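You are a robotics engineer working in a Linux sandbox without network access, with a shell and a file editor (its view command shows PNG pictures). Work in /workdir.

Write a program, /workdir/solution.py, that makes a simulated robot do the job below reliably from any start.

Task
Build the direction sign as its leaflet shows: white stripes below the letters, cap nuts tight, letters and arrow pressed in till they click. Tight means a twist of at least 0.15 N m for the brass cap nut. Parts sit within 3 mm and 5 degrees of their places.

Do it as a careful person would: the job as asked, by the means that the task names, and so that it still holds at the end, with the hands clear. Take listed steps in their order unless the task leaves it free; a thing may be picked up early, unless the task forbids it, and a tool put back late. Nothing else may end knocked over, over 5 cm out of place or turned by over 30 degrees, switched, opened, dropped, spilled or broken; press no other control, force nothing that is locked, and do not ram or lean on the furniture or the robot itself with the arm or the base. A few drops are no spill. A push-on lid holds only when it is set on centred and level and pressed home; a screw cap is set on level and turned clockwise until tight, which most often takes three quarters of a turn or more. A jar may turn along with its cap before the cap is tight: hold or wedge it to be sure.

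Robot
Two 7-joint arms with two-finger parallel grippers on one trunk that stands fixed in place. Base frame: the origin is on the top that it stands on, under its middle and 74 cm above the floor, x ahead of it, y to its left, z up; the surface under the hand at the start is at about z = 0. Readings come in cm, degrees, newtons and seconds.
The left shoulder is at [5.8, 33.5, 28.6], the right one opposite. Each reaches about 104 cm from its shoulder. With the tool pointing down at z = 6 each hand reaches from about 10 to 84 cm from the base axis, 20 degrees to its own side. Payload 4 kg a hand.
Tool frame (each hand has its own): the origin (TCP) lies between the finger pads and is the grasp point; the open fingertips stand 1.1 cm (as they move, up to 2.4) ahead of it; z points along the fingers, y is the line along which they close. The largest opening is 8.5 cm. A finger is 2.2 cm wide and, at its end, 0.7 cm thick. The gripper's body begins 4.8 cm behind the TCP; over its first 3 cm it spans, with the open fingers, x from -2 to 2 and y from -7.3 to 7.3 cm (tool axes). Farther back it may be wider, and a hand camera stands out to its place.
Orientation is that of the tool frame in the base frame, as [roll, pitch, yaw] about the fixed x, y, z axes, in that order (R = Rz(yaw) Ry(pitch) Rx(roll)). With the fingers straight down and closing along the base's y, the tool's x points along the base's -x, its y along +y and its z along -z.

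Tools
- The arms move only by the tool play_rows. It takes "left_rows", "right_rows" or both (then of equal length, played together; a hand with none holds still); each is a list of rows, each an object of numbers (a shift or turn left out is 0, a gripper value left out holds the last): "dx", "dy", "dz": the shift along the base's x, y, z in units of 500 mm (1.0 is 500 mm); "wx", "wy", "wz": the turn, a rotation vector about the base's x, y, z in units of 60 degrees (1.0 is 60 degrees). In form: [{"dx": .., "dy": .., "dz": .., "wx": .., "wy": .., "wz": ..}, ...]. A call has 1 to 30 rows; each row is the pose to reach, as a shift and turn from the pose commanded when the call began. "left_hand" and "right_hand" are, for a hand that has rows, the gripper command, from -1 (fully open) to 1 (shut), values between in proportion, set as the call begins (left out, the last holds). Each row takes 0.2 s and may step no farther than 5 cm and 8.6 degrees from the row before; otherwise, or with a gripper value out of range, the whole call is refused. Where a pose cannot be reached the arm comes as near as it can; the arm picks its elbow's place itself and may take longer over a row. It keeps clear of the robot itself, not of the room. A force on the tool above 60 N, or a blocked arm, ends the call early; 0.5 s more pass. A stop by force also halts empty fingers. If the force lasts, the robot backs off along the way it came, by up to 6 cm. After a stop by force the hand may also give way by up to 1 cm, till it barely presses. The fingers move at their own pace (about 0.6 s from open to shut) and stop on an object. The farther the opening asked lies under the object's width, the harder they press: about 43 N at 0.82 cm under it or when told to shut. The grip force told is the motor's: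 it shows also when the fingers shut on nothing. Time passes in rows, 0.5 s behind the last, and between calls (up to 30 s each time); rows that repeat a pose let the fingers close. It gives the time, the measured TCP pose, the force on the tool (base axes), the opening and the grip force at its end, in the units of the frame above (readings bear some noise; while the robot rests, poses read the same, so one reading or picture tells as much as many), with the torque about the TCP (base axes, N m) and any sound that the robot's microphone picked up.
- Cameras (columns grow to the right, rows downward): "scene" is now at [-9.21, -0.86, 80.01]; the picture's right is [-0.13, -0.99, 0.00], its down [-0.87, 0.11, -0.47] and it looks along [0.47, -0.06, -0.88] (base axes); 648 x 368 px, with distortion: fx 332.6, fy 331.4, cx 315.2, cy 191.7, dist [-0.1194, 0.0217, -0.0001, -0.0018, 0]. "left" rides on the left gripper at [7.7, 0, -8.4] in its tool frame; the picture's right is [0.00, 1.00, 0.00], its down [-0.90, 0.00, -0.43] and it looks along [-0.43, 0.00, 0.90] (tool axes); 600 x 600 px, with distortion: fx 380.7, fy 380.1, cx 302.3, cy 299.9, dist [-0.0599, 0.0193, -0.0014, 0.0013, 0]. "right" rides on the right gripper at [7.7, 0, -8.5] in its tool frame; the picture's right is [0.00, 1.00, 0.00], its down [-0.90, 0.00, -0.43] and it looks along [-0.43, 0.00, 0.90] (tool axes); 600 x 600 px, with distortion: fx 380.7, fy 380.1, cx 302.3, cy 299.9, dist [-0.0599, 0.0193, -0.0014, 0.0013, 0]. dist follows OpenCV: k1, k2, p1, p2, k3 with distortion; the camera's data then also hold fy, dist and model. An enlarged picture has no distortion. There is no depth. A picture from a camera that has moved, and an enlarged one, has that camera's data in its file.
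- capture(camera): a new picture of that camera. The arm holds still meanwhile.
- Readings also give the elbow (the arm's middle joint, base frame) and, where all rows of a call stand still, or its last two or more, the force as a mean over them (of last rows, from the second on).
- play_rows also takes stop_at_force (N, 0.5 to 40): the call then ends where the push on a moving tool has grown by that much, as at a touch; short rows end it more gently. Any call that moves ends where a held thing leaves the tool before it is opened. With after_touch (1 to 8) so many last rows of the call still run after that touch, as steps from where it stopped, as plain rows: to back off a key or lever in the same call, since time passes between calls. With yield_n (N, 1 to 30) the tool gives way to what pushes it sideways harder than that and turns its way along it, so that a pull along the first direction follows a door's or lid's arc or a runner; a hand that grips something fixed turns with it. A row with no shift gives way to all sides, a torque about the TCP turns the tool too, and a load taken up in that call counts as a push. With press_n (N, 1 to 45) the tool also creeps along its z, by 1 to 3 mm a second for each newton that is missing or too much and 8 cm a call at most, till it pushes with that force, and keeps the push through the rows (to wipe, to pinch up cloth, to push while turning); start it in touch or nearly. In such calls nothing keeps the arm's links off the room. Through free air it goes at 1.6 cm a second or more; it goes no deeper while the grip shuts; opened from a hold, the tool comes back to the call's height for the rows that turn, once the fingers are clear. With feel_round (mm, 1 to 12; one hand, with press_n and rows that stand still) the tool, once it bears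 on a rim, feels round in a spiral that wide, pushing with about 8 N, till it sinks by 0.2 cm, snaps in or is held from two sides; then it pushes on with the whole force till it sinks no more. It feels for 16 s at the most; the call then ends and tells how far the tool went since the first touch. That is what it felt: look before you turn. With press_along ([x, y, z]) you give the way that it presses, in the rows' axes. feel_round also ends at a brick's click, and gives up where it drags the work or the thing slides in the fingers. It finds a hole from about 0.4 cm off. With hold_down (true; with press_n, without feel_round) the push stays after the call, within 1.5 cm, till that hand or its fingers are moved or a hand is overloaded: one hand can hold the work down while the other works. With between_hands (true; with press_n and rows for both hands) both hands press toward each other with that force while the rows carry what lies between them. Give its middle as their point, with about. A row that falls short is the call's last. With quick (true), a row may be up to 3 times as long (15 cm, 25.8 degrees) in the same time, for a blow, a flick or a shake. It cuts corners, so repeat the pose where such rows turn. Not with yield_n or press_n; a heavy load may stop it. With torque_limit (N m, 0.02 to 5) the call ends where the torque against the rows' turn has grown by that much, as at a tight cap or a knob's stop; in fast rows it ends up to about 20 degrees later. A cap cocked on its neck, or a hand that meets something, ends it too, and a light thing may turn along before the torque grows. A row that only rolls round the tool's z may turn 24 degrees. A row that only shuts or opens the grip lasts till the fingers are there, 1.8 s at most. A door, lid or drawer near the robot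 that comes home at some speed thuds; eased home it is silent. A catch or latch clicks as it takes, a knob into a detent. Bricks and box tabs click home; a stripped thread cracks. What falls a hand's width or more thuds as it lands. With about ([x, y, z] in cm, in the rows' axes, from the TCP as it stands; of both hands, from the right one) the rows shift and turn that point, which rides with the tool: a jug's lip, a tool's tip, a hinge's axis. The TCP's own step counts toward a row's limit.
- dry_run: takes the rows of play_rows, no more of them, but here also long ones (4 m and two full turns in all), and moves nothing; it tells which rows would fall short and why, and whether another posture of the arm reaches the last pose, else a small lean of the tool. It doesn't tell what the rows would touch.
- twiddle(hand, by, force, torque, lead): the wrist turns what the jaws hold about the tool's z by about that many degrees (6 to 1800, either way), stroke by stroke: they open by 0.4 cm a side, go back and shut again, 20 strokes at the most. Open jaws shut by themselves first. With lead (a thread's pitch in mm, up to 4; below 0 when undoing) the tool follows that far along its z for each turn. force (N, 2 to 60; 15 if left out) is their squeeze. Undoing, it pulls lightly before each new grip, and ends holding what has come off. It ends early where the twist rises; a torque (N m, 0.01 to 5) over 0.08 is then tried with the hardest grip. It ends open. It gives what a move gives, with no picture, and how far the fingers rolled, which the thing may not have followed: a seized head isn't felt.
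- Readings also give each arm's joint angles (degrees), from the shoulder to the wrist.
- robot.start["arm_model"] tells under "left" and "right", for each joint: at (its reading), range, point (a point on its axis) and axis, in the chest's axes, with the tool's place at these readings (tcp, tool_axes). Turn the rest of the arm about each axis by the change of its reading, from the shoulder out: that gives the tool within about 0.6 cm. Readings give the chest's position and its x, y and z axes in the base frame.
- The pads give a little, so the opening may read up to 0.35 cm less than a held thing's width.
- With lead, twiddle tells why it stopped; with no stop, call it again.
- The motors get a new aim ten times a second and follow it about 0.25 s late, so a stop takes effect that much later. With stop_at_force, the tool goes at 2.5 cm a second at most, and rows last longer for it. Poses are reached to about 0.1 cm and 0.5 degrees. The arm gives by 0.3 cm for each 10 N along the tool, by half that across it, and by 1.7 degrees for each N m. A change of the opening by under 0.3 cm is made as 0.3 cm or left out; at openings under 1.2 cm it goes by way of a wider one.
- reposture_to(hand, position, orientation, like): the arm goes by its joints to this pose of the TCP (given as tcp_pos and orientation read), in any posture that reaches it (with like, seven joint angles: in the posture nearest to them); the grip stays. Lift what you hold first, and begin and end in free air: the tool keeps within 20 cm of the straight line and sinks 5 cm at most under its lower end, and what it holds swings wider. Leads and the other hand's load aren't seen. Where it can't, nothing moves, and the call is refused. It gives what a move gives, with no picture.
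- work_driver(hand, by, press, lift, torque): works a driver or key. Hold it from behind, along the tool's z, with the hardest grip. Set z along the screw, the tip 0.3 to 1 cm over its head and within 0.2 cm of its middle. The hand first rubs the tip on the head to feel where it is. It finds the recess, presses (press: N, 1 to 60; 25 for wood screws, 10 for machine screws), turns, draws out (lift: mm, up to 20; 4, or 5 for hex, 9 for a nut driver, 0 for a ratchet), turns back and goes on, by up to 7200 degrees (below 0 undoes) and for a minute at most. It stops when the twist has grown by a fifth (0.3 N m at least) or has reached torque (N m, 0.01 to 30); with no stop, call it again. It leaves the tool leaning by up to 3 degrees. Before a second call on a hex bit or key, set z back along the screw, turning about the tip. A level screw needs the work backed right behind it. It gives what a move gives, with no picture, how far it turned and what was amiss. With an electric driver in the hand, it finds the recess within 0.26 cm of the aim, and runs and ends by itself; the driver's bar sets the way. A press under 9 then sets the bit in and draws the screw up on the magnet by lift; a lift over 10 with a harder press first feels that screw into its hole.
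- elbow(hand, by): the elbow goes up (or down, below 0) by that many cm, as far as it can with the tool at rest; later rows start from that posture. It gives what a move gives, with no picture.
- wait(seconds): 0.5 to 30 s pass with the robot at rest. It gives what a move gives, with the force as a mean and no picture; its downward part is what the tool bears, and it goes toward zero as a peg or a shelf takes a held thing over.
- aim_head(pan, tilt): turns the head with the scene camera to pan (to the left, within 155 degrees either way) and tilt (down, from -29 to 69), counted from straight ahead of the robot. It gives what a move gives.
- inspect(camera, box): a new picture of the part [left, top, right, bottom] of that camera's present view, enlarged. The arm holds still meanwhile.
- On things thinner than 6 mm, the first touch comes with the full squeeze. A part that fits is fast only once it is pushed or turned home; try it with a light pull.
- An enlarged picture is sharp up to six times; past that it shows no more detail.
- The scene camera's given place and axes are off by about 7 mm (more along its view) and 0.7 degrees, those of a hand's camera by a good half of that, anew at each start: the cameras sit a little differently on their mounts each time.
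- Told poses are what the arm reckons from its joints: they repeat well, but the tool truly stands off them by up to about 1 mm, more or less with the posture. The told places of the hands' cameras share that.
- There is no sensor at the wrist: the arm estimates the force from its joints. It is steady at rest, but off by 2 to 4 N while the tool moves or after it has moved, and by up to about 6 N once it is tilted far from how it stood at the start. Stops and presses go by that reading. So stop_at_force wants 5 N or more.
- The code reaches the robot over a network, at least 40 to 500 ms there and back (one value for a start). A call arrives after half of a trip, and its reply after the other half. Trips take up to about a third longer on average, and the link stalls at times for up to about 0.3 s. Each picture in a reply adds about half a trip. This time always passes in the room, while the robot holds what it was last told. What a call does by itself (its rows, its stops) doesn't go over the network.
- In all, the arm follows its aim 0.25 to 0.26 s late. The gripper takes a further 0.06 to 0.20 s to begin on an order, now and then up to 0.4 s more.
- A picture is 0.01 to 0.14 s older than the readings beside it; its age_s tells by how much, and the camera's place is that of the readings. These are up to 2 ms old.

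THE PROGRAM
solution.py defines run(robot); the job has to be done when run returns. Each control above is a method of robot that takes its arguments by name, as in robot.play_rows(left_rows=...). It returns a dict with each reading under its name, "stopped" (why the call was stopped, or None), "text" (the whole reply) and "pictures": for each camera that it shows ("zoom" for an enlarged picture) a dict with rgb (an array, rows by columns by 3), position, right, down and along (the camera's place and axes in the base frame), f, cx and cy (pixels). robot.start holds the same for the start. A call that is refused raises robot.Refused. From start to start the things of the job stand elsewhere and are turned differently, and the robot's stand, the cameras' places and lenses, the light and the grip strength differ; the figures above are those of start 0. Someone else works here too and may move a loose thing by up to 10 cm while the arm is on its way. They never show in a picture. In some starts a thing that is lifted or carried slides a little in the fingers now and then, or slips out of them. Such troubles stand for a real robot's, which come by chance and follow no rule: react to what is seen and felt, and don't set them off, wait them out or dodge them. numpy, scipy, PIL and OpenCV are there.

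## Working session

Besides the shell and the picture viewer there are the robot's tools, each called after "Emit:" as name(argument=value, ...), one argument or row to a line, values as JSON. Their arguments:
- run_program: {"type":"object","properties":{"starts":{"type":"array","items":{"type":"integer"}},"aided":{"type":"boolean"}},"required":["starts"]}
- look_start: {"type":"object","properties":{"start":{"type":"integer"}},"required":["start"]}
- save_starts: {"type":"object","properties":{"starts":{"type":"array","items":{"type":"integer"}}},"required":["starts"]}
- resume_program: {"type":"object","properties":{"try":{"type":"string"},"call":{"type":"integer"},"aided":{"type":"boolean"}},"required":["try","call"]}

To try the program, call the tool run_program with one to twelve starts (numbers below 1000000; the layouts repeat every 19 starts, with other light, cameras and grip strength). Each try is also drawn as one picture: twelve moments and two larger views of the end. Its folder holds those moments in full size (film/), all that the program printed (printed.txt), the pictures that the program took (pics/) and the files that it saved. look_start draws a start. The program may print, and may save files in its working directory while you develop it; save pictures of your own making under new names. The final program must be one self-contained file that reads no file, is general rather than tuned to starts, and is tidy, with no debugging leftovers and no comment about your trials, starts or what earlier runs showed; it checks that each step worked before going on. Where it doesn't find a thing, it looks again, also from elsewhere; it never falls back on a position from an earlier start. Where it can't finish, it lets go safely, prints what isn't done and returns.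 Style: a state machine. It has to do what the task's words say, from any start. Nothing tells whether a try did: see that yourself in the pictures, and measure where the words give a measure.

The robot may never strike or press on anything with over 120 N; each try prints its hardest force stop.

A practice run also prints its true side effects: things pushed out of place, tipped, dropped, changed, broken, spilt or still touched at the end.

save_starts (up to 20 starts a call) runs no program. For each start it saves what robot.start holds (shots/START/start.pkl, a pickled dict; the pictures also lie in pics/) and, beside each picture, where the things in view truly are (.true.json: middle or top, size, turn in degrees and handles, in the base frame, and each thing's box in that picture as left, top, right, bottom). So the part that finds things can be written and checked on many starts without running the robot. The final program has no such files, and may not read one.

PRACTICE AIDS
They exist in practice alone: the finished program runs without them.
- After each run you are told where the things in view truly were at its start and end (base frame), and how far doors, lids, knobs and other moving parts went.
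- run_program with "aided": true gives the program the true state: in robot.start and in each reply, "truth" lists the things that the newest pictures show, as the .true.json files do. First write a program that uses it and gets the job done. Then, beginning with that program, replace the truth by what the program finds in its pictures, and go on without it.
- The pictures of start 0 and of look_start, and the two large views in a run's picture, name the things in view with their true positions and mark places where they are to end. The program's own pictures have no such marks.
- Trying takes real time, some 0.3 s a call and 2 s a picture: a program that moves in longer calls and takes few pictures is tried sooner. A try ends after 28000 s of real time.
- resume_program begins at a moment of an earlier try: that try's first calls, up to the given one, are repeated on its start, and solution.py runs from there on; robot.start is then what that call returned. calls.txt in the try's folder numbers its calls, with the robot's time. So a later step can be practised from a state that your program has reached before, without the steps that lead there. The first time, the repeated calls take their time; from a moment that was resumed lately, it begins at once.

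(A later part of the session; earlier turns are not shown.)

```bash
cd /workdir && ls && wc -l src/* && cat mk.sh && cat exp/r.py
```

```text
__pycache__
dev
exp
mk.sh
pics
runs
shots
solution.py
src
start0
view
    77 src/00_debug.py
    95 src/10_geometry.py
   137 src/20_arm.py
   125 src/25_pictures.py
   332 src/30_body.py
   190 src/40_shapes.py
   109 src/45_fitting.py
   105 src/50_bench.py
   207 src/55_grasps.py
    80 src/60_finding.py
   161 src/62_small.py
   194 src/70_eyes.py
    99 src/75_watching.py
   263 src/80_job.py
  2174 total
#!/bin/bash
# ./mk.sh [exp.py]: debug build; ./mk.sh -f: final build without the DEBUG lines
cd /workdir
if [ "$1" = -f ]; then cat src/[1-9]*.py | grep -v '^ *DEBUG' > solution.py
else cat src/[1-9]*.py src/00_debug.py > solution.py; cp solution.py dev/sol.py; for f in "$@"; do cat "$f" >> solution.py; done; fi
python3 -m py_compile solution.py && wc -l solution.py
DEBUG_RESUME=("016_start0",229)
```

```bash
cd /workdir && cat src/80_job.py
```

```text
# ---------------------------------------------------------------- the job

NUT_TURNS, ROLL_STEP = 6, 22.5
PRESS_FORCE = 45


def load_spheres(shape, held):
    """Spheres round a held part, in the tool frame."""
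    if shape.radius < 4:
        return np.array([(*apply(held, shape.middle), shape.radius)])
    return np.array([(*apply(held, (x, y, 0.3)), 2.0) for x in np.linspace(-12.6, 12.6, 10) for y in (-1.5, 1.5)])


class Job:
    """A state machine: each state is a method that returns the next one."""

    def __init__(self, robot):
        self.body, self.bench = Body(robot), Bench()
        self.eyes = Eyes(self.body, self.bench)
        self.watcher = Watcher(self.eyes)
        self.hand = HANDS[0]
        self.part = self.transfer = self.seat = self.held = self.first_view = None
        self.misses = 0

    def run(self, state):
        while state:
            DEBUG_STEP(self, state)
            state = state()

    def tool_for(self, height):
        """The tool pose at which the held part is so far above its goal."""
        return shift(z=height) @ self.transfer.goal @ inverse(self.held)

    def height(self):
        return (self.body.tool(self.hand) - self.tool_for(0))[2, 3]

    def plan(self):
        kind, plate = self.part.kind, self.bench.plate.frame
        goals = [plate @ seat for seat in self.bench.free_seats(kind)]
        self.transfer, final = Planner(self.body, self.bench, self.part).plan(goals, kind == "nut", 0.55 * (kind == "I"))
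        self.hand, self.seat = self.transfer.hand, inverse(plate) @ self.transfer.goal if final else None
        DEBUG("plan", kind, self.part.middle.round(1), self.hand, "final" if final else "by way of", self.transfer.goal[:3, 3].round(1), "cost", round(self.transfer.cost, 1), "grasp", self.transfer.grasp.width, self.transfer.grasp.angle, self.transfer.grasp.offset, self.transfer.grasp.depth, round(self.transfer.grasp.quality, 2))

    def set_up(self):
        self.eyes.set_up()
        return self.choose

    def choose(self):
        kind = self.bench.next_kind()
        if kind is None:
            return self.finish
        if not self.eyes.search(lambda: self.bench.of_kind(kind)):
            raise Trouble(f"no {kind} was found")
        here = self.body.tool(self.hand)[:3, 3]
        self.part = min(self.bench.of_kind(kind), key=lambda part: (part.failures, np.linalg.norm(part.middle - here)))
        self.plan()
        return self.look

    def look(self):
        yaw = yaw_of(self.transfer.start @ self.transfer.grasp.tool)
        self.part, self.first_view = self.watcher.find_again(self.part, self.hand, yaw)
        if self.part is None:
            return self.choose
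        self.plan()
        return self.take

    def take(self):
        body, hand, part, grasp = self.body, self.hand, self.part, self.transfer.grasp
        tool = self.transfer.start @ grasp.tool
        body.travel(hand, tool @ shift(z=-HOVER), [tool], grasp.width + FINGER_PLAY)
        frame = self.watcher.refine(hand, part, self.transfer.start, self.first_view)
        if frame is None:
            return self.look
        part.frame = frame
        depth = grasp.pinch.depths(frame, grasp.angle, lambda points: self.bench.gap(points, part))[grasp.offset]
        grasp = Grasp(grasp.pinch, grasp.angle, grasp.offset, min(depth, grasp.depth), grasp.flipped)
        tool = frame @ grasp.tool
        body.move(hand, tool @ shift(z=-HOVER), tool @ shift(z=-2.2), step=2)
        stopped = body.line(hand, tool, step=0.5, stop_at_force=10)
        if stopped:
            raise Trouble("the fingers touched something")
        width = body.grip(hand, 0, 1)
        DEBUG("gripped", width, body.reading[hand + "_finger_force"], body.force(hand), twist_between(tool, body.tool(hand)).round(3))
        if abs(width - grasp.width + 0.15) > 0.4:
            raise Trouble("the grasp missed")
        self.held = inverse(grasp.tool)
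        self.bench.loose.remove(part)
        body.arms[hand].load = load_spheres(part.shape, self.held)
        body.rise(hand)
        self.misses = 0
        return self.put_down if self.seat is None else self.aim

    def check_held(self):
        part = self.part
        picture = self.body.view_of(self.hand, apply(self.body.tool(self.hand) @ self.held, part.shape.middle), part.shape.radius + 1.5)
        held = self.watcher.in_hand(self.hand, part, self.held, picture)
        if held is None:
            raise Trouble(f"the {part.kind} is not in the fingers as it should be")
        self.held = held
        return picture

    def with_load(self, picture):
        picture.cover.append((self.part.shape, self.body.tool(self.hand) @ self.held))
        return picture

    def let_go(self):
        body, hand = self.body, self.hand
        body.grip(hand, self.transfer.grasp.width + FINGER_PLAY, 2)
        body.arms[hand].load = np.zeros((0, 4))
        self.held = None
        body.move(hand, body.tool(hand) @ shift(z=-HOVER), step=1.5)

    def put_down(self):
        body, hand = self.body, self.hand
        body.travel(hand, self.tool_for(3), [self.tool_for(0)])
        self.check_held()
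        body.move(hand, self.tool_for(1))
        body.line(hand, self.tool_for(0), step=0.25, stop_at_force=8)
        self.part.frame = body.tool(hand) @ self.held
        self.bench.loose.append(self.part)
        self.let_go()
        return self.choose

    def overview(self):
        """The pose near the goal from which the camera sees most of the sign past the held part."""
        body, hand, sign = self.body, self.hand, self.bench.whole_sign()
        over = self.tool_for(entry_depth(self.part.kind))
        asides = [(6, side, 4) for side in (-8, 8)] if self.part.kind in ROW_ACROSS else []
        options = []
        for x, y, z in asides + [(0, 0, 8)]:
            tool = shift(z=z) @ over @ shift(x, y)
            posture, _ = body.reach(hand, [tool, over], TRAVEL_FLOOR)
            if posture is not None:
                view = body.foreseen(hand, tool, posture)
                points = apply(self.bench.plate.frame, sign.edges_seen_from(apply(inverse(self.bench.plate.frame), view.eye))[0])
                options.append((view.shows(points, [(self.part.shape, tool @ self.held)]).sum(), tool))
        return max(options, key=lambda option: option[0], default=(0, shift(z=3) @ over))[1]

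    def aim(self):
        body, hand, kind = self.body, self.hand, self.part.kind
        body.travel(hand, self.overview(), [self.tool_for(entry_depth(kind) + 2), self.tool_for(0)])
        self.check_held()
        far = self.with_load(body.picture(hand))
        if not self.watcher.locate_sign([far], (0.6, 0.4) + COARSE_TO_FINE):
            raise Trouble("the backplate has moved")
        self.transfer.goal = self.bench.plate.frame @ self.seat
        body.move(hand, self.tool_for(entry_depth(kind) + 2))
        close = self.with_load(self.check_held())
        near = self.with_load(body.picture(hand))
        if not self.watcher.locate_sign([far, near], COARSE_TO_FINE[2:]):
            raise Trouble("the backplate has moved")
        self.transfer.goal = self.watcher.locate_seat(kind, self.seat, [near, close])
        return self.insert

    def insert(self):
        body, hand, kind = self.body, self.hand, self.part.kind
        entry = entry_depth(kind)
        body.move(hand, self.tool_for(entry + 0.4), step=1)
        body.trim(hand, self.tool_for(entry + 0.4))
        DEBUG("over the seat", twist_between(self.tool_for(entry + 0.4), body.tool(hand)).round(3), body.force(hand))
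        stopped = body.line(hand, self.tool_for(0.4 if kind == "I" else 0.0), step=0.2, stop_at_force=10)
        DEBUG("inserted", kind, "height", round(self.height(), 3), bool(stopped), body.force(hand), twist_between(self.tool_for(self.height()), body.tool(hand)).round(3))
        if kind != "nut" and self.height() > entry - 0.15:
            self.misses += 1
            if self.misses > 2:
                raise Trouble(f"the {kind} does not go in")
            return self.aim
        return self.start_thread if kind == "nut" else self.release

    def roll_room(self, tool, way):
        """How far the hand can roll from a pose where it stands, in steps of a row."""
        arm = self.body.arms[self.hand]
        posture, angles = self.body.posture(self.hand), []
        for angle in way * ROLL_STEP * np.arange(1, 12):
            wrist = max(abs(posture[6]), 130)
            (posture,), (reached,) = arm.settle(posture, tool @ spin(z=angle))
            if (not reached or arm.limit_room(posture) < 4 or abs(posture[6]) > wrist
                    or self.body.clearance(self.hand, posture, None, False)[0] < 0.3):
                break
            angles.append(angle)
        return angles

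    def stroke(self, most):
        """Lets go of the nut, rolls back, grips it hard and turns it; returns by how much."""
        body, hand = self.body, self.hand
        for way, opening in ((-1, self.transfer.grasp.width + FINGER_PLAY), (1, 0)):
            tool = pointing_down(self.axis, yaw_of(body.aims[hand]))
            angles = self.roll_room(tool, way)[:math.ceil(most / ROLL_STEP)]
            body.grip(hand, opening, 1)
            if way > 0 and abs(body.opening(hand) - self.transfer.grasp.width) > 0.4:
                raise Trouble("the nut is not between the fingers")
            stopped = body.play(hand, subdivide(body.aims[hand], [tool]) + [tool @ spin(z=angle) for angle in angles])
            if stopped:
                raise Trouble(f"the hand was stopped at the nut: {stopped}")
        DEBUG("stroke", len(angles) * ROLL_STEP, body.posture(hand).round(), (body.tool(hand) - tool)[:3, 3].round(2), body.force(hand), body.reading[hand + "_ft_torque"][2], [(t["centre"], t["yaw"]) for t in DEBUG_STATE["truth"] or [] if ("nut" in t["name"] and t["centre"][2] > 3) or "plate" in t["name"]])
        if len(angles) < 2:
            raise Trouble("there is no room to turn the nut")
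        return len(angles) * ROLL_STEP

    def start_thread(self):
        body, hand = self.body, self.hand
        nut, tool = body.tool(hand) @ self.held, body.tool(hand)
        about = pose(nut[:3, 3])
        body.line(hand, *(shift(z=-0.15) @ about @ spin(z=-angle) @ inverse(about) @ tool for angle in np.linspace(0, FIRST_STROKE, 18)))
        level = (self.bench.plate.frame @ self.seat)[2, 3] + 0.25 + finger_reach(self.transfer.grasp.width)
        self.axis = np.r_[nut[:2, 3], level]
        body.arms[hand].load = np.zeros((0, 4))
        self.held = None
        return self.tighten

    def tighten(self):
        """Turns the nut until a further full turn with the hardest grip no longer lowers it."""
        body, hand = self.body, self.hand
        wanted, before = 360 * NUT_TURNS - FIRST_STROKE, math.inf
        for _ in range(6):
            while wanted > 0:
                wanted -= self.stroke(max(wanted, 2 * ROLL_STEP))
            body.grip(hand, self.transfer.grasp.width + FINGER_PLAY, 1)
            body.play(hand, [body.aims[hand] @ spin(z=angle) for angle in self.roll_room(body.aims[hand], -1)] or [body.aims[hand]])
            off, share = self.watcher.seated(hand, "nut", self.seat)
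            height = off[2, 3]
            if before - height < 0.05 and height < 0.25:
                return self.release
            wanted, before = 360, height
        raise Trouble("the nut does not come tight")

    def release(self):
        self.let_go()
        if self.part.kind in LETTERS:
            return self.press
        return self.check

    def press(self):
        body, hand, part = self.body, self.hand, self.part
        self.watcher.seated(hand, part.kind, self.seat)
        top = apply(self.bench.plate.frame @ self.seat, (*np.mean(LETTERS[part.kind][2], axis=0), LETTER_THICKNESS))
        tool = pointing_down(top + finger_reach(0) * UP, yaw_of(body.tool(hand)))
        body.travel(hand, shift(z=2) @ tool, [tool], 0)
        stopped = body.line(hand, tool, step=0.3, stop_at_force=8)
        DEBUG("touch", (body.tool(hand) - tool)[2, 3].round(3), stopped, body.force(hand))
        body.play(hand, [body.aims[hand]] * 12, press_n=PRESS_FORCE)
        DEBUG("pressed", (body.tool(hand) - tool)[2, 3].round(3), body.force(hand), body.reading["text"].split("\n")[0])
        body.move(hand, shift(z=HOVER) @ tool, opening=5)
        return self.check

    def check(self):
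        off, share = self.watcher.seated(self.hand, self.part.kind, self.seat)
        self.bench.built.append(Part(self.part.kind, self.seat))
        self.part = None
        return self.choose

    def finish(self):
        for hand in HANDS:
            self.body.park(hand)
        return None


def run(robot):
    DEBUG; robot = DebugRobot(robot)
    DEBUG; return DEBUG_RUN(robot, None if DEBUG_RESUME else Job(robot))
    job = Job(robot)
    job.run(job.set_up)
```

```bash
cd /workdir && cat src/00_debug.py src/10_geometry.py src/20_arm.py src/25_pictures.py
```

```text
import pickle, time, os
np.set_printoptions(precision=3, suppress=True, linewidth=200, legacy="1.25")
DEBUG_LEVEL = 1
DEBUG_STATE = {"calls": 0, "clock": 0.0, "file": None, "t0": time.time(), "truth": None}
def DEBUG(*a, level=1):
    f = DEBUG_STATE["file"]
    if f is None:
        if level <= DEBUG_LEVEL: print(*a)
    else:
        print(f"{'  ' * (level - 1)}[{DEBUG_STATE['calls']} {DEBUG_STATE['clock']:.0f}s]", *a, file=f, flush=True)
def DEBUG_PIC(name, picture, items=(), cover=()):
    if DEBUG_STATE["file"] is None: return
    im = picture.rgb.copy()
    for sh, T in items:
        e = Edges(picture, sh, T, 0.03, cover); s = e.match(T)[2]
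        for (u, v), w in zip(e.pixels, s): cv2.circle(im, (int(u * 16), int(v * 16)), 20, (0, 200, 0) if w > .5 else (255, 0, 0), -1, cv2.LINE_AA, 4)
    cv2.imwrite(f"d{DEBUG_STATE['calls']:04d}_{name}.jpg", im[:, :, ::-1])
class DebugRobot:
    def __init__(self, robot):
        self.real, self.start, self.Refused = robot, robot.start, robot.Refused
        DEBUG_STATE["file"] = open("log.txt", "w"); DEBUG_STATE["truth"] = robot.start.get("truth")
    def __getattr__(self, name):
        f = getattr(self.real, name)
        def g(**k):
            DEBUG_STATE["calls"] += 1
            r = f(**k)
            with open("replies.pkl", "ab") as out:
                pickle.dump((DEBUG_STATE["calls"], name, k, {a: ({n: {x: y for x, y in p.items() if x != "rgb"} for n, p in b.items()} if a == "pictures" else b) for a, b in r.items()}), out)
            DEBUG_STATE["clock"] = r.get("clock", DEBUG_STATE["clock"]); DEBUG_STATE["truth"] = r.get("truth", DEBUG_STATE["truth"])
            if name not in ("capture", "inspect") and any(not l.startswith(("left_", "right_", "chest", "head", "clock", "truth", "left joints", "right joints")) for l in r["text"].split("\n") if l): DEBUG("   >", name, [l.replace("the force on the tool changed by as much as was asked; the commanded pose now lies on the row's line, as far along as the tool got", "touch") for l in r["text"].split("\n") if not l.startswith(("left_", "right_", "chest", "head", "clock", "truth", "left joints", "right joints"))])
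            return r
        return g
DEBUG_RESUME = None      # (run folder, call)
DEBUG_STOP = None        # function(job, state) -> True to end the run
class DebugEnd(BaseException): pass
def debug_ids():
    ids = {("shape", k): v for k, v in SHAPES.items()}
    ids.update({("pinch", k, i): p for k, ps in PINCHES.items() for i, p in enumerate(ps)})
    return ids
def debug_dump(obj, path):
    back = {id(v): k for k, v in debug_ids().items()}
    class P(pickle.Pickler):
        def persistent_id(self, o): return ("robot",) if isinstance(o, DebugRobot) else back.get(id(o))
        def reducer_override(self, o):
            if isinstance(o, Picture): o.smoothed = {}
            return NotImplemented
    import gzip
    with gzip.open(path, "wb", 1) as f: P(f).dump(obj)
def debug_load(path, robot=None):
    ids = debug_ids(); ids[("robot",)] = robot
    class U(pickle.Unpickler):
        def persistent_load(self, k): return ids[tuple(k)]
        def find_class(self, m, n): return globals()[n] if n in globals() and not m.startswith(("numpy", "builtins", "copy", "scipy")) else super().find_class(m, n)
    import gzip
    with gzip.open(path, "rb") as f: return U(f).load()
def DEBUG_STEP(job, state):
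    DEBUG("==", state.__name__, job.part.kind if job.part else "", job.hand, f"cpu {time.process_time():.0f}")
    if DEBUG_STATE["file"] is not None:
        import sys
        sys.modules.setdefault(Job.__module__, type(sys)(Job.__module__)).__dict__.update({k: v for k, v in globals().items() if isinstance(v, type)})
        debug_dump((job, state.__name__, DEBUG_STATE["calls"]), f"s{DEBUG_STATE['calls']:04d}.pkz")
    if DEBUG_STOP and DEBUG_STOP(job, state): raise DebugEnd()
def DEBUG_RUN(robot, job):
    import traceback
    try:
        if DEBUG_RESUME:
            job, name, DEBUG_STATE["calls"] = debug_load(f"/workdir/runs/{DEBUG_RESUME[0]}/s{DEBUG_RESUME[1]:04d}.pkz", robot)
            job.body.tools = {h: tool_pose(job.body.reading, h) for h in HANDS}
            if not hasattr(job.body, "aims"): job.body.aims = dict(job.body.tools)
            job.run(getattr(job, DEBUG_RESUME[2] if len(DEBUG_RESUME) > 2 else name))
        else:
            job.run(job.set_up)
    except DebugEnd: pass
    except Exception:
        DEBUG(traceback.format_exc()); print("CRASH", traceback.format_exc()[-300:])
    print("end at call", DEBUG_STATE["calls"], "clock", DEBUG_STATE["clock"], "cpu", round(time.process_time()))
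import copy
import functools
import itertools
import math

import cv2
import numpy as np
from scipy.spatial import ConvexHull
from scipy.spatial.transform import Rotation

# Lengths are in cm, angles in degrees, poses are 4 x 4 matrices in the robot's base frame.

HANDS = ("left", "right")
UP = np.array([0, 0, 1.0])


# ---------------------------------------------------------------- geometry

def turn(vector):
    """Rotation matrix of a rotation vector."""
    return cv2.Rodrigues(np.radians(np.asarray(vector, float)))[0]


def turn_vector(matrix):
    return Rotation.from_matrix(matrix[..., :3, :3]).as_rotvec(degrees=True)


def pose(position=(0, 0, 0), rotation=None):
    result = np.eye(4)
    result[:3, 3] = position
    if rotation is not None:
        result[:3, :3] = rotation
    return result


def spin(x=0.0, y=0.0, z=0.0):
    return pose(rotation=turn((x, y, z)))


def shift(x=0.0, y=0.0, z=0.0):
    return pose((x, y, z))


def inverse(frame):
    return pose(-frame[:3, :3].T @ frame[:3, 3], frame[:3, :3].T)


def apply(frame, points):
    return np.asarray(points, float) @ frame[:3, :3].T + frame[:3, 3]


def unit(vectors):
    vectors = np.asarray(vectors, float)
    return vectors / np.maximum(np.linalg.norm(vectors, axis=-1, keepdims=True), 1e-9)


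def heading(frame):
    return math.degrees(math.atan2(frame[1, 0], frame[0, 0]))


def angle_between(a, b):
    return math.degrees(math.acos(np.clip(unit(a) @ unit(b), -1, 1)))


def distance(a, b):
    return float(np.linalg.norm(a[:3, 3] - b[:3, 3]))


def ramp(values, zero, one):
    return np.clip((values - zero) / (one - zero), 0, 1)


def box_gap(points, low, high):
    """Signed distance of points from an axis-parallel box."""
    outside = np.maximum(np.asarray(low) - points, points - np.asarray(high))
    return np.linalg.norm(np.maximum(outside, 0), axis=-1) + np.minimum(outside.max(axis=-1), 0)


def pointing_down(position, yaw=0.0, tilt=0.0):
    """Tool pose with the fingers down. At yaw 0 the hand camera is on the robot's side and
    looks ahead; a positive tilt raises the camera's side of the hand."""
    return pose(position) @ spin(z=yaw) @ spin(y=180) @ spin(y=tilt)


def yaw_of(tool):
    return math.degrees(math.atan2(-tool[0, 1], tool[1, 1]))


def apply_each(frames, point):
    return frames[:, :3, :3] @ np.asarray(point, float) + frames[:, :3, 3]


def tool_pose(reading, hand):
    rotation = Rotation.from_euler("xyz", reading[hand + "_orientation"], degrees=True).as_matrix()
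    return pose(reading[hand + "_tcp_pos"], rotation)

# ---------------------------------------------------------------- the arms

# Spheres (x, y, z, radius) round the hand in the tool frame; the finger pads are treated apart.
HAND_SPHERES = np.array([
    (0, 0, -24, 4.5), (0, 0, -19, 4.5), (0, 0, -15, 4.3), (0, 0, -11, 4.0), (0, 0, -7, 2.8),
    (5.6, 2.5, -15, 2.3), (5.6, -2.5, -15, 2.3), (8.2, 0, -10.5, 2.2), (-4.4, 0, -9.6, 1.7), (-4.4, 0, -11.5, 1.7),
    (0, 5.0, -6.5, 2.4), (0, -5.0, -6.5, 2.4), (0, 4.6, -3, 2.1), (0, -4.6, -3, 2.1)], float)
# Spheres along the links: (joint from, joint to, fraction, radius).
LINK_SPHERES = np.array([
    (1, 3, 0.0, 6.5), (1, 3, 0.2, 5.0), (1, 3, 0.4, 4.8), (1, 3, 0.6, 4.8), (1, 3, 0.8, 5.0),
    (3, 5, 0.0, 6.5), (3, 5, 0.25, 4.8), (3, 5, 0.5, 4.2), (3, 5, 0.75, 4.2), (3, 5, 1.0, 5.2)])
MAST_SPHERES = np.array(
    [(0, 0, 0, 5.2), (0, 0, 4, 5.0), (4, 1.2, 9, 2.4), (4, -1.2, 9, 2.4), (-5, 0, 9, 4.0), (-10, 0, 82, 8.0)]
    + [(2.3 - 0.265 * z, 0, z, 2.5) for z in range(9, 76, 3)], float)
FINGER_WIDTH, FINGER_THICKNESS, FULL_OPENING = 2.2, 0.7, 8.52


def finger_reach(opening):
    """How far the fingertips stand ahead of the TCP."""
    return math.sqrt(5.715 ** 2 - (opening / 2 - 0.55) ** 2) - 3.28


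class Arm:
    """Kinematics of one arm; the methods take many postures at once."""

    def __init__(self, name, start):
        model = start["arm_model"][name]
        chest = pose(start["chest position"], np.array(start["chest axes"]).T)
        self.name = name
        self.at = np.array(model["at"])
        self.limits = np.array(model["range"])
        self.points = apply(chest, model["point"])
        self.axes = unit(np.array(model["axis"]) @ chest[:3, :3].T)
        self.tool = chest @ pose(model["tcp"], Rotation.from_matrix(np.array(model["tool_axes"]).T).as_matrix())
        points, axes, tool = (value[0] for value in self.chain(np.zeros(7)))
        self.signs = np.sign(axes[:, 1] + axes[:, 2])
        self.shoulder = np.array([points[0, 0], points[0, 1], points[1, 2]])
        self.upper, self.fore = points[3, 2] - points[1, 2], points[5, 2] - points[3, 2]
        self.hand_length = tool[2, 3] - points[5, 2]
        self.foot_spheres = np.array([(*self.shoulder[:2], z, 4.8) for z in range(0, 25, 4)])
        self.load = np.zeros((0, 4))

    def chain(self, postures):
        """Joint points, joint axes and tool poses."""
        postures = np.atleast_2d(postures)
        count = len(postures)
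        turns = Rotation.from_rotvec(((postures - self.at)[..., None] * self.axes).reshape(-1, 3), degrees=True)
        turns = turns.as_matrix().reshape(count, 7, 3, 3)
        frame = np.tile(np.eye(4), (count, 1, 1))
        step = frame.copy()
        points, axes = np.empty((count, 7, 3)), np.empty((count, 7, 3))
        for j in range(7):
            points[:, j] = frame[:, :3, :3] @ self.points[j] + frame[:, :3, 3]
            axes[:, j] = frame[:, :3, :3] @ self.axes[j]
            step[:, :3, :3] = turns[:, j]
            step[:, :3, 3] = self.points[j] - turns[:, j] @ self.points[j]
            frame = frame @ step
        return points, axes, frame @ self.tool

    def spheres(self, postures):
        """Centres (postures x spheres x 3) and radii of the spheres round the links, hand and load."""
        points, _, tools = self.chain(postures)
        first, second = points[:, LINK_SPHERES[:, 0].astype(int)], points[:, LINK_SPHERES[:, 1].astype(int)]
        links = first + (second - first) * LINK_SPHERES[:, 2, None]
        carried = np.concatenate([HAND_SPHERES, self.load])
        hand = carried[:, :3] @ tools[:, :3, :3].transpose(0, 2, 1) + tools[:, None, :3, 3]
        return np.concatenate([links, hand], axis=1), np.r_[LINK_SPHERES[:, 3], carried[:, 3]]

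    def outline_spheres(self, posture, with_hand):
        """Spheres close enough together to tell what the arm hides."""
        centres, radii = self.spheres(posture)
        spheres, links = np.c_[centres[0], radii], len(LINK_SPHERES)
        halfway = (spheres[:links - 1] + spheres[1:links]) / 2
        return np.concatenate([spheres[:None if with_hand else links], halfway])

    def settle(self, postures, target):
        """Newton steps from the postures to the tool pose; also tells which of them got there."""
        postures = np.array(np.atleast_2d(postures), float)
        for step in range(7):
            points, axes, tools = self.chain(postures)
            twist = np.radians(turn_vector(target[:3, :3] @ tools[:, :3, :3].transpose(0, 2, 1)))
            error = np.c_[target[:3, 3] - tools[:, :3, 3], 30 * twist]
            reached = np.abs(error).max(axis=1) < 0.03
            if reached.all() or step == 6:
                break
            jacobian = np.concatenate([np.cross(axes, tools[:, None, :3, 3] - points), 30 * axes], axis=2)
            normal = jacobian.transpose(0, 2, 1) @ jacobian + 0.05 * np.eye(6)
            postures += np.clip(np.degrees((jacobian @ np.linalg.solve(normal, error[..., None]))[..., 0]), -20, 20)
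        return postures, reached

    def follow(self, posture, poses):
        """The postures that the arm will take along a row of tool poses, or None where it cannot."""
        postures = []
        for target in poses:
            (posture,), (reached,) = self.settle(posture, target)
            if not reached or self.limit_room(posture) < 1.5:
                return None
            postures.append(posture)
        return np.array(postures)

    def limit_room(self, postures):
        return np.minimum(postures - self.limits[:, 0], self.limits[:, 1] - postures).min(axis=-1)

    def span(self, target):
        """The line from the shoulder to the wrist at a tool pose, if the arm can span it."""
        line = target[:3, 3] - self.hand_length * target[:3, 2] - self.shoulder
        return line if 23.5 < np.linalg.norm(line) < self.upper + self.fore - 0.25 else None

    def postures_for(self, target):
        """Postures that reach a tool pose, with the elbow's swivel from its highest place."""
        line = self.span(target)
        if line is None:
            return np.zeros((0, 7)), np.zeros(0)
        line, span = unit(line), np.linalg.norm(line)
        swivels = np.array([0, 12, -12, 25, -25, 40, -40, 55, -55, 70, -70], float)
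        up = unit(np.array([0, 0, 1.0]) - line[2] * line)
        out = np.cos(np.radians(swivels))[:, None] * up + np.sin(np.radians(swivels))[:, None] * np.cross(line, up)
        rise = math.acos((self.upper ** 2 + span ** 2 - self.fore ** 2) / (2 * self.upper * span))
        bend = 180 - math.degrees(math.acos((self.upper ** 2 + self.fore ** 2 - span ** 2) / (2 * self.upper * self.fore)))
        upper, hinge = math.cos(rise) * line + math.sin(rise) * out, np.cross(out, line)
        elbow = np.stack([np.cross(hinge, upper), hinge, upper], axis=2)
        wrist = (elbow @ turn((0, bend, 0))).transpose(0, 2, 1) @ target[:3, :3] @ turn((0, 0, 180))
        guesses = np.c_[self.euler(elbow), np.full(len(swivels), bend), self.euler(wrist)]
        behind = np.abs(guesses[:, 2]) > 95
        guesses[behind, :3] = guesses[behind, :3] * (1, -1, 1) + (180, 0, 180)
        postures, reached = self.settle((guesses * self.signs + 180) % 360 - 180, target)
        keep = reached & (self.limit_room(postures) > 2)
        return postures[keep], swivels[keep]

    @staticmethod
    def euler(matrices):
        """Angles about z, y, z."""
        return np.degrees(np.c_[np.arctan2(matrices[:, 1, 2], matrices[:, 0, 2]),
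                                np.arccos(np.clip(matrices[:, 2, 2], -1, 1)),
                                np.arctan2(matrices[:, 2, 1], -matrices[:, 2, 0])])


# ---------------------------------------------------------------- pictures

class Camera:
    """A camera, with the correction of its told place that the program finds."""

    def __init__(self, name, start):
        self.name = name
        self.correction = np.eye(4)
        self.first = Picture(self, start["pictures"][name])
        self.mount = inverse(tool_pose(start, name)) @ self.first.told if name in HANDS else None

    def on(self, tool):
        """The frame of a hand camera at a tool pose."""
        return tool @ self.mount @ self.correction

    def box_round(self, tool, point, radius):
        local = apply(inverse(self.on(tool)), point)
        centre = self.first.pixels(local[None])[0]
        size = np.array(self.first.rgb.shape[1::-1])
        half = np.clip(radius * self.first.focal[0] / max(local[2], 1) * np.linalg.norm(local) / max(local[2], 1), 50, size.min() / 2)
        centre = np.clip(centre, half, size - half)
        return (*(centre - half), *(centre + half))


class Picture:
    def __init__(self, camera, data):
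        self.camera = camera
        self.rgb = np.ascontiguousarray(data["rgb"])
        axes = np.array([data["right"], data["down"], data["along"]], float).T
        self.told = pose(data["position"], Rotation.from_matrix(axes).as_matrix())
        self.focal = np.array([data["f"], data.get("fy", data["f"])])
        self.centre = np.array([data["cx"], data["cy"]])
        self.distortion = np.array(data.get("dist", np.zeros(5)), float)
        self.smoothed = {}
        self.cover = []                     # shapes and poses of what stands in the view
        self.spheres = np.zeros((0, 4))     # and the robot's arms and mast

    @property
    def frame(self):
        return self.told @ self.camera.correction

    @property
    def eye(self):
        return self.frame[:3, 3]

    def pixels(self, local):
        """Pixels of points in the camera's frame; those behind it or far aside land off the picture."""
        depth = np.maximum(local[..., 2], 1e-3)
        x, y = np.clip(local[..., 0] / depth, -1.5, 1.5), np.clip(local[..., 1] / depth, -1.5, 1.5)
        if self.distortion.any():
            k1, k2, p1, p2, k3 = self.distortion
            r2 = x * x + y * y
            gain = 1 + r2 * (k1 + r2 * (k2 + r2 * k3))
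            x, y = x * gain + 2 * p1 * x * y + p2 * (r2 + 2 * x * x), y * gain + p1 * (r2 + 2 * y * y) + 2 * p2 * x * y
        return np.stack([x, y], axis=-1) * self.focal + self.centre

    def project(self, points):
        return self.pixels(apply(inverse(self.frame), points))

    def inside(self, pixels, margin=2):
        return ((pixels > margin) & (pixels < np.array(self.rgb.shape[1::-1]) - 1 - margin)).all(axis=-1)

    def shows(self, points, cover=(), grow=0.08):
        """Which of the points lie in the picture with nothing in front of them."""
        eye = self.eye
        shown = self.inside(self.project(points), 4)
        centres = self.spheres[:, :3] - eye
        rays = points[shown] - eye
        along = np.clip(unit(rays) @ centres.T, 0, np.linalg.norm(rays, axis=1)[:, None])
        aside = np.sum(centres ** 2, axis=1) - 2 * along * (unit(rays) @ centres.T) + along ** 2
        shown[shown] = (aside > (self.spheres[:, 3] + grow) ** 2).all(axis=1)
        for shape, frame in (*cover, *self.cover):
            back = inverse(frame)
            shown[shown] = ~shape.hides(apply(back, points[shown]), apply(back, eye), grow)
        return shown

    def scale(self, point):
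        """Pixels to the centimetre at a point."""
        return self.focal[0] / max(apply(inverse(self.frame), point)[2], 1.0)

    def sample(self, pixels, blur=0.0):
        """Colours at a two-dimensional array of pixels."""
        blur = round(blur * 2) / 2
        if blur not in self.smoothed:
            image = self.rgb.astype(np.float32)
            self.smoothed[blur] = cv2.GaussianBlur(image, (0, 0), blur) if blur else image
        pixels = pixels.astype(np.float32)
        return cv2.remap(self.smoothed[blur], pixels[..., 0], pixels[..., 1], cv2.INTER_LINEAR,
                         borderMode=cv2.BORDER_REPLICATE)


class Plan:
    """A part of a picture redrawn as seen from straight above, on a level plane."""

    def __init__(self, picture, low, high, height, scale):
        self.picture, self.low, self.scale, self.height = picture, np.array(low, float), scale, height
        self.columns, self.rows = np.ceil((np.array(high) - self.low) * scale).astype(int)
        self.coarse = self.places(np.stack(np.meshgrid(np.arange(-3, self.columns + 6, 3), np.arange(-3, self.rows + 6, 3)), axis=-1))
        self.cells = self.places(np.moveaxis(np.indices((self.rows, self.columns))[::-1], 0, -1))
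        self.visible = self.clear_of((), 0.4)
        blur = 0.4 * picture.scale(self.coarse.mean(axis=(0, 1))) / scale
        logs = np.log(picture.sample(self.refined(picture.project(self.coarse)), np.clip(blur, 1, 4)) + 8)
        self.colours = np.stack([logs[..., 2] - logs[..., 0], logs[..., 1] - logs[..., 0], logs.mean(axis=-1)])

    def refined(self, coarse):
        rows, columns = (np.indices((self.rows, self.columns), np.float32) + 3) / 3
        return cv2.remap(coarse.astype(np.float32), columns, rows, cv2.INTER_LINEAR)

    def clear_of(self, cover, grow):
        return self.refined(self.picture.shows(self.coarse.reshape(-1, 3), cover, grow).reshape(self.coarse.shape[:2])) > 0.6

    def places(self, pixels):
        xy = np.asarray(pixels) / self.scale + self.low
        return np.concatenate([xy, np.full((*xy.shape[:-1], 1), self.height)], axis=-1)

    def pixels(self, points):
        """Where points of any height show on the plan."""
        eye = self.picture.eye
        rays = points - eye
        return (eye[:2] + rays[..., :2] * ((self.height - eye[2]) / rays[..., 2:]) - self.low) * self.scale

    def unlike(self, table):
        """How much bluer, greener and brighter than the cells that show the table each cell is."""
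        return self.colours - np.median(self.colours[:, table], axis=1)[:, None, None]
```

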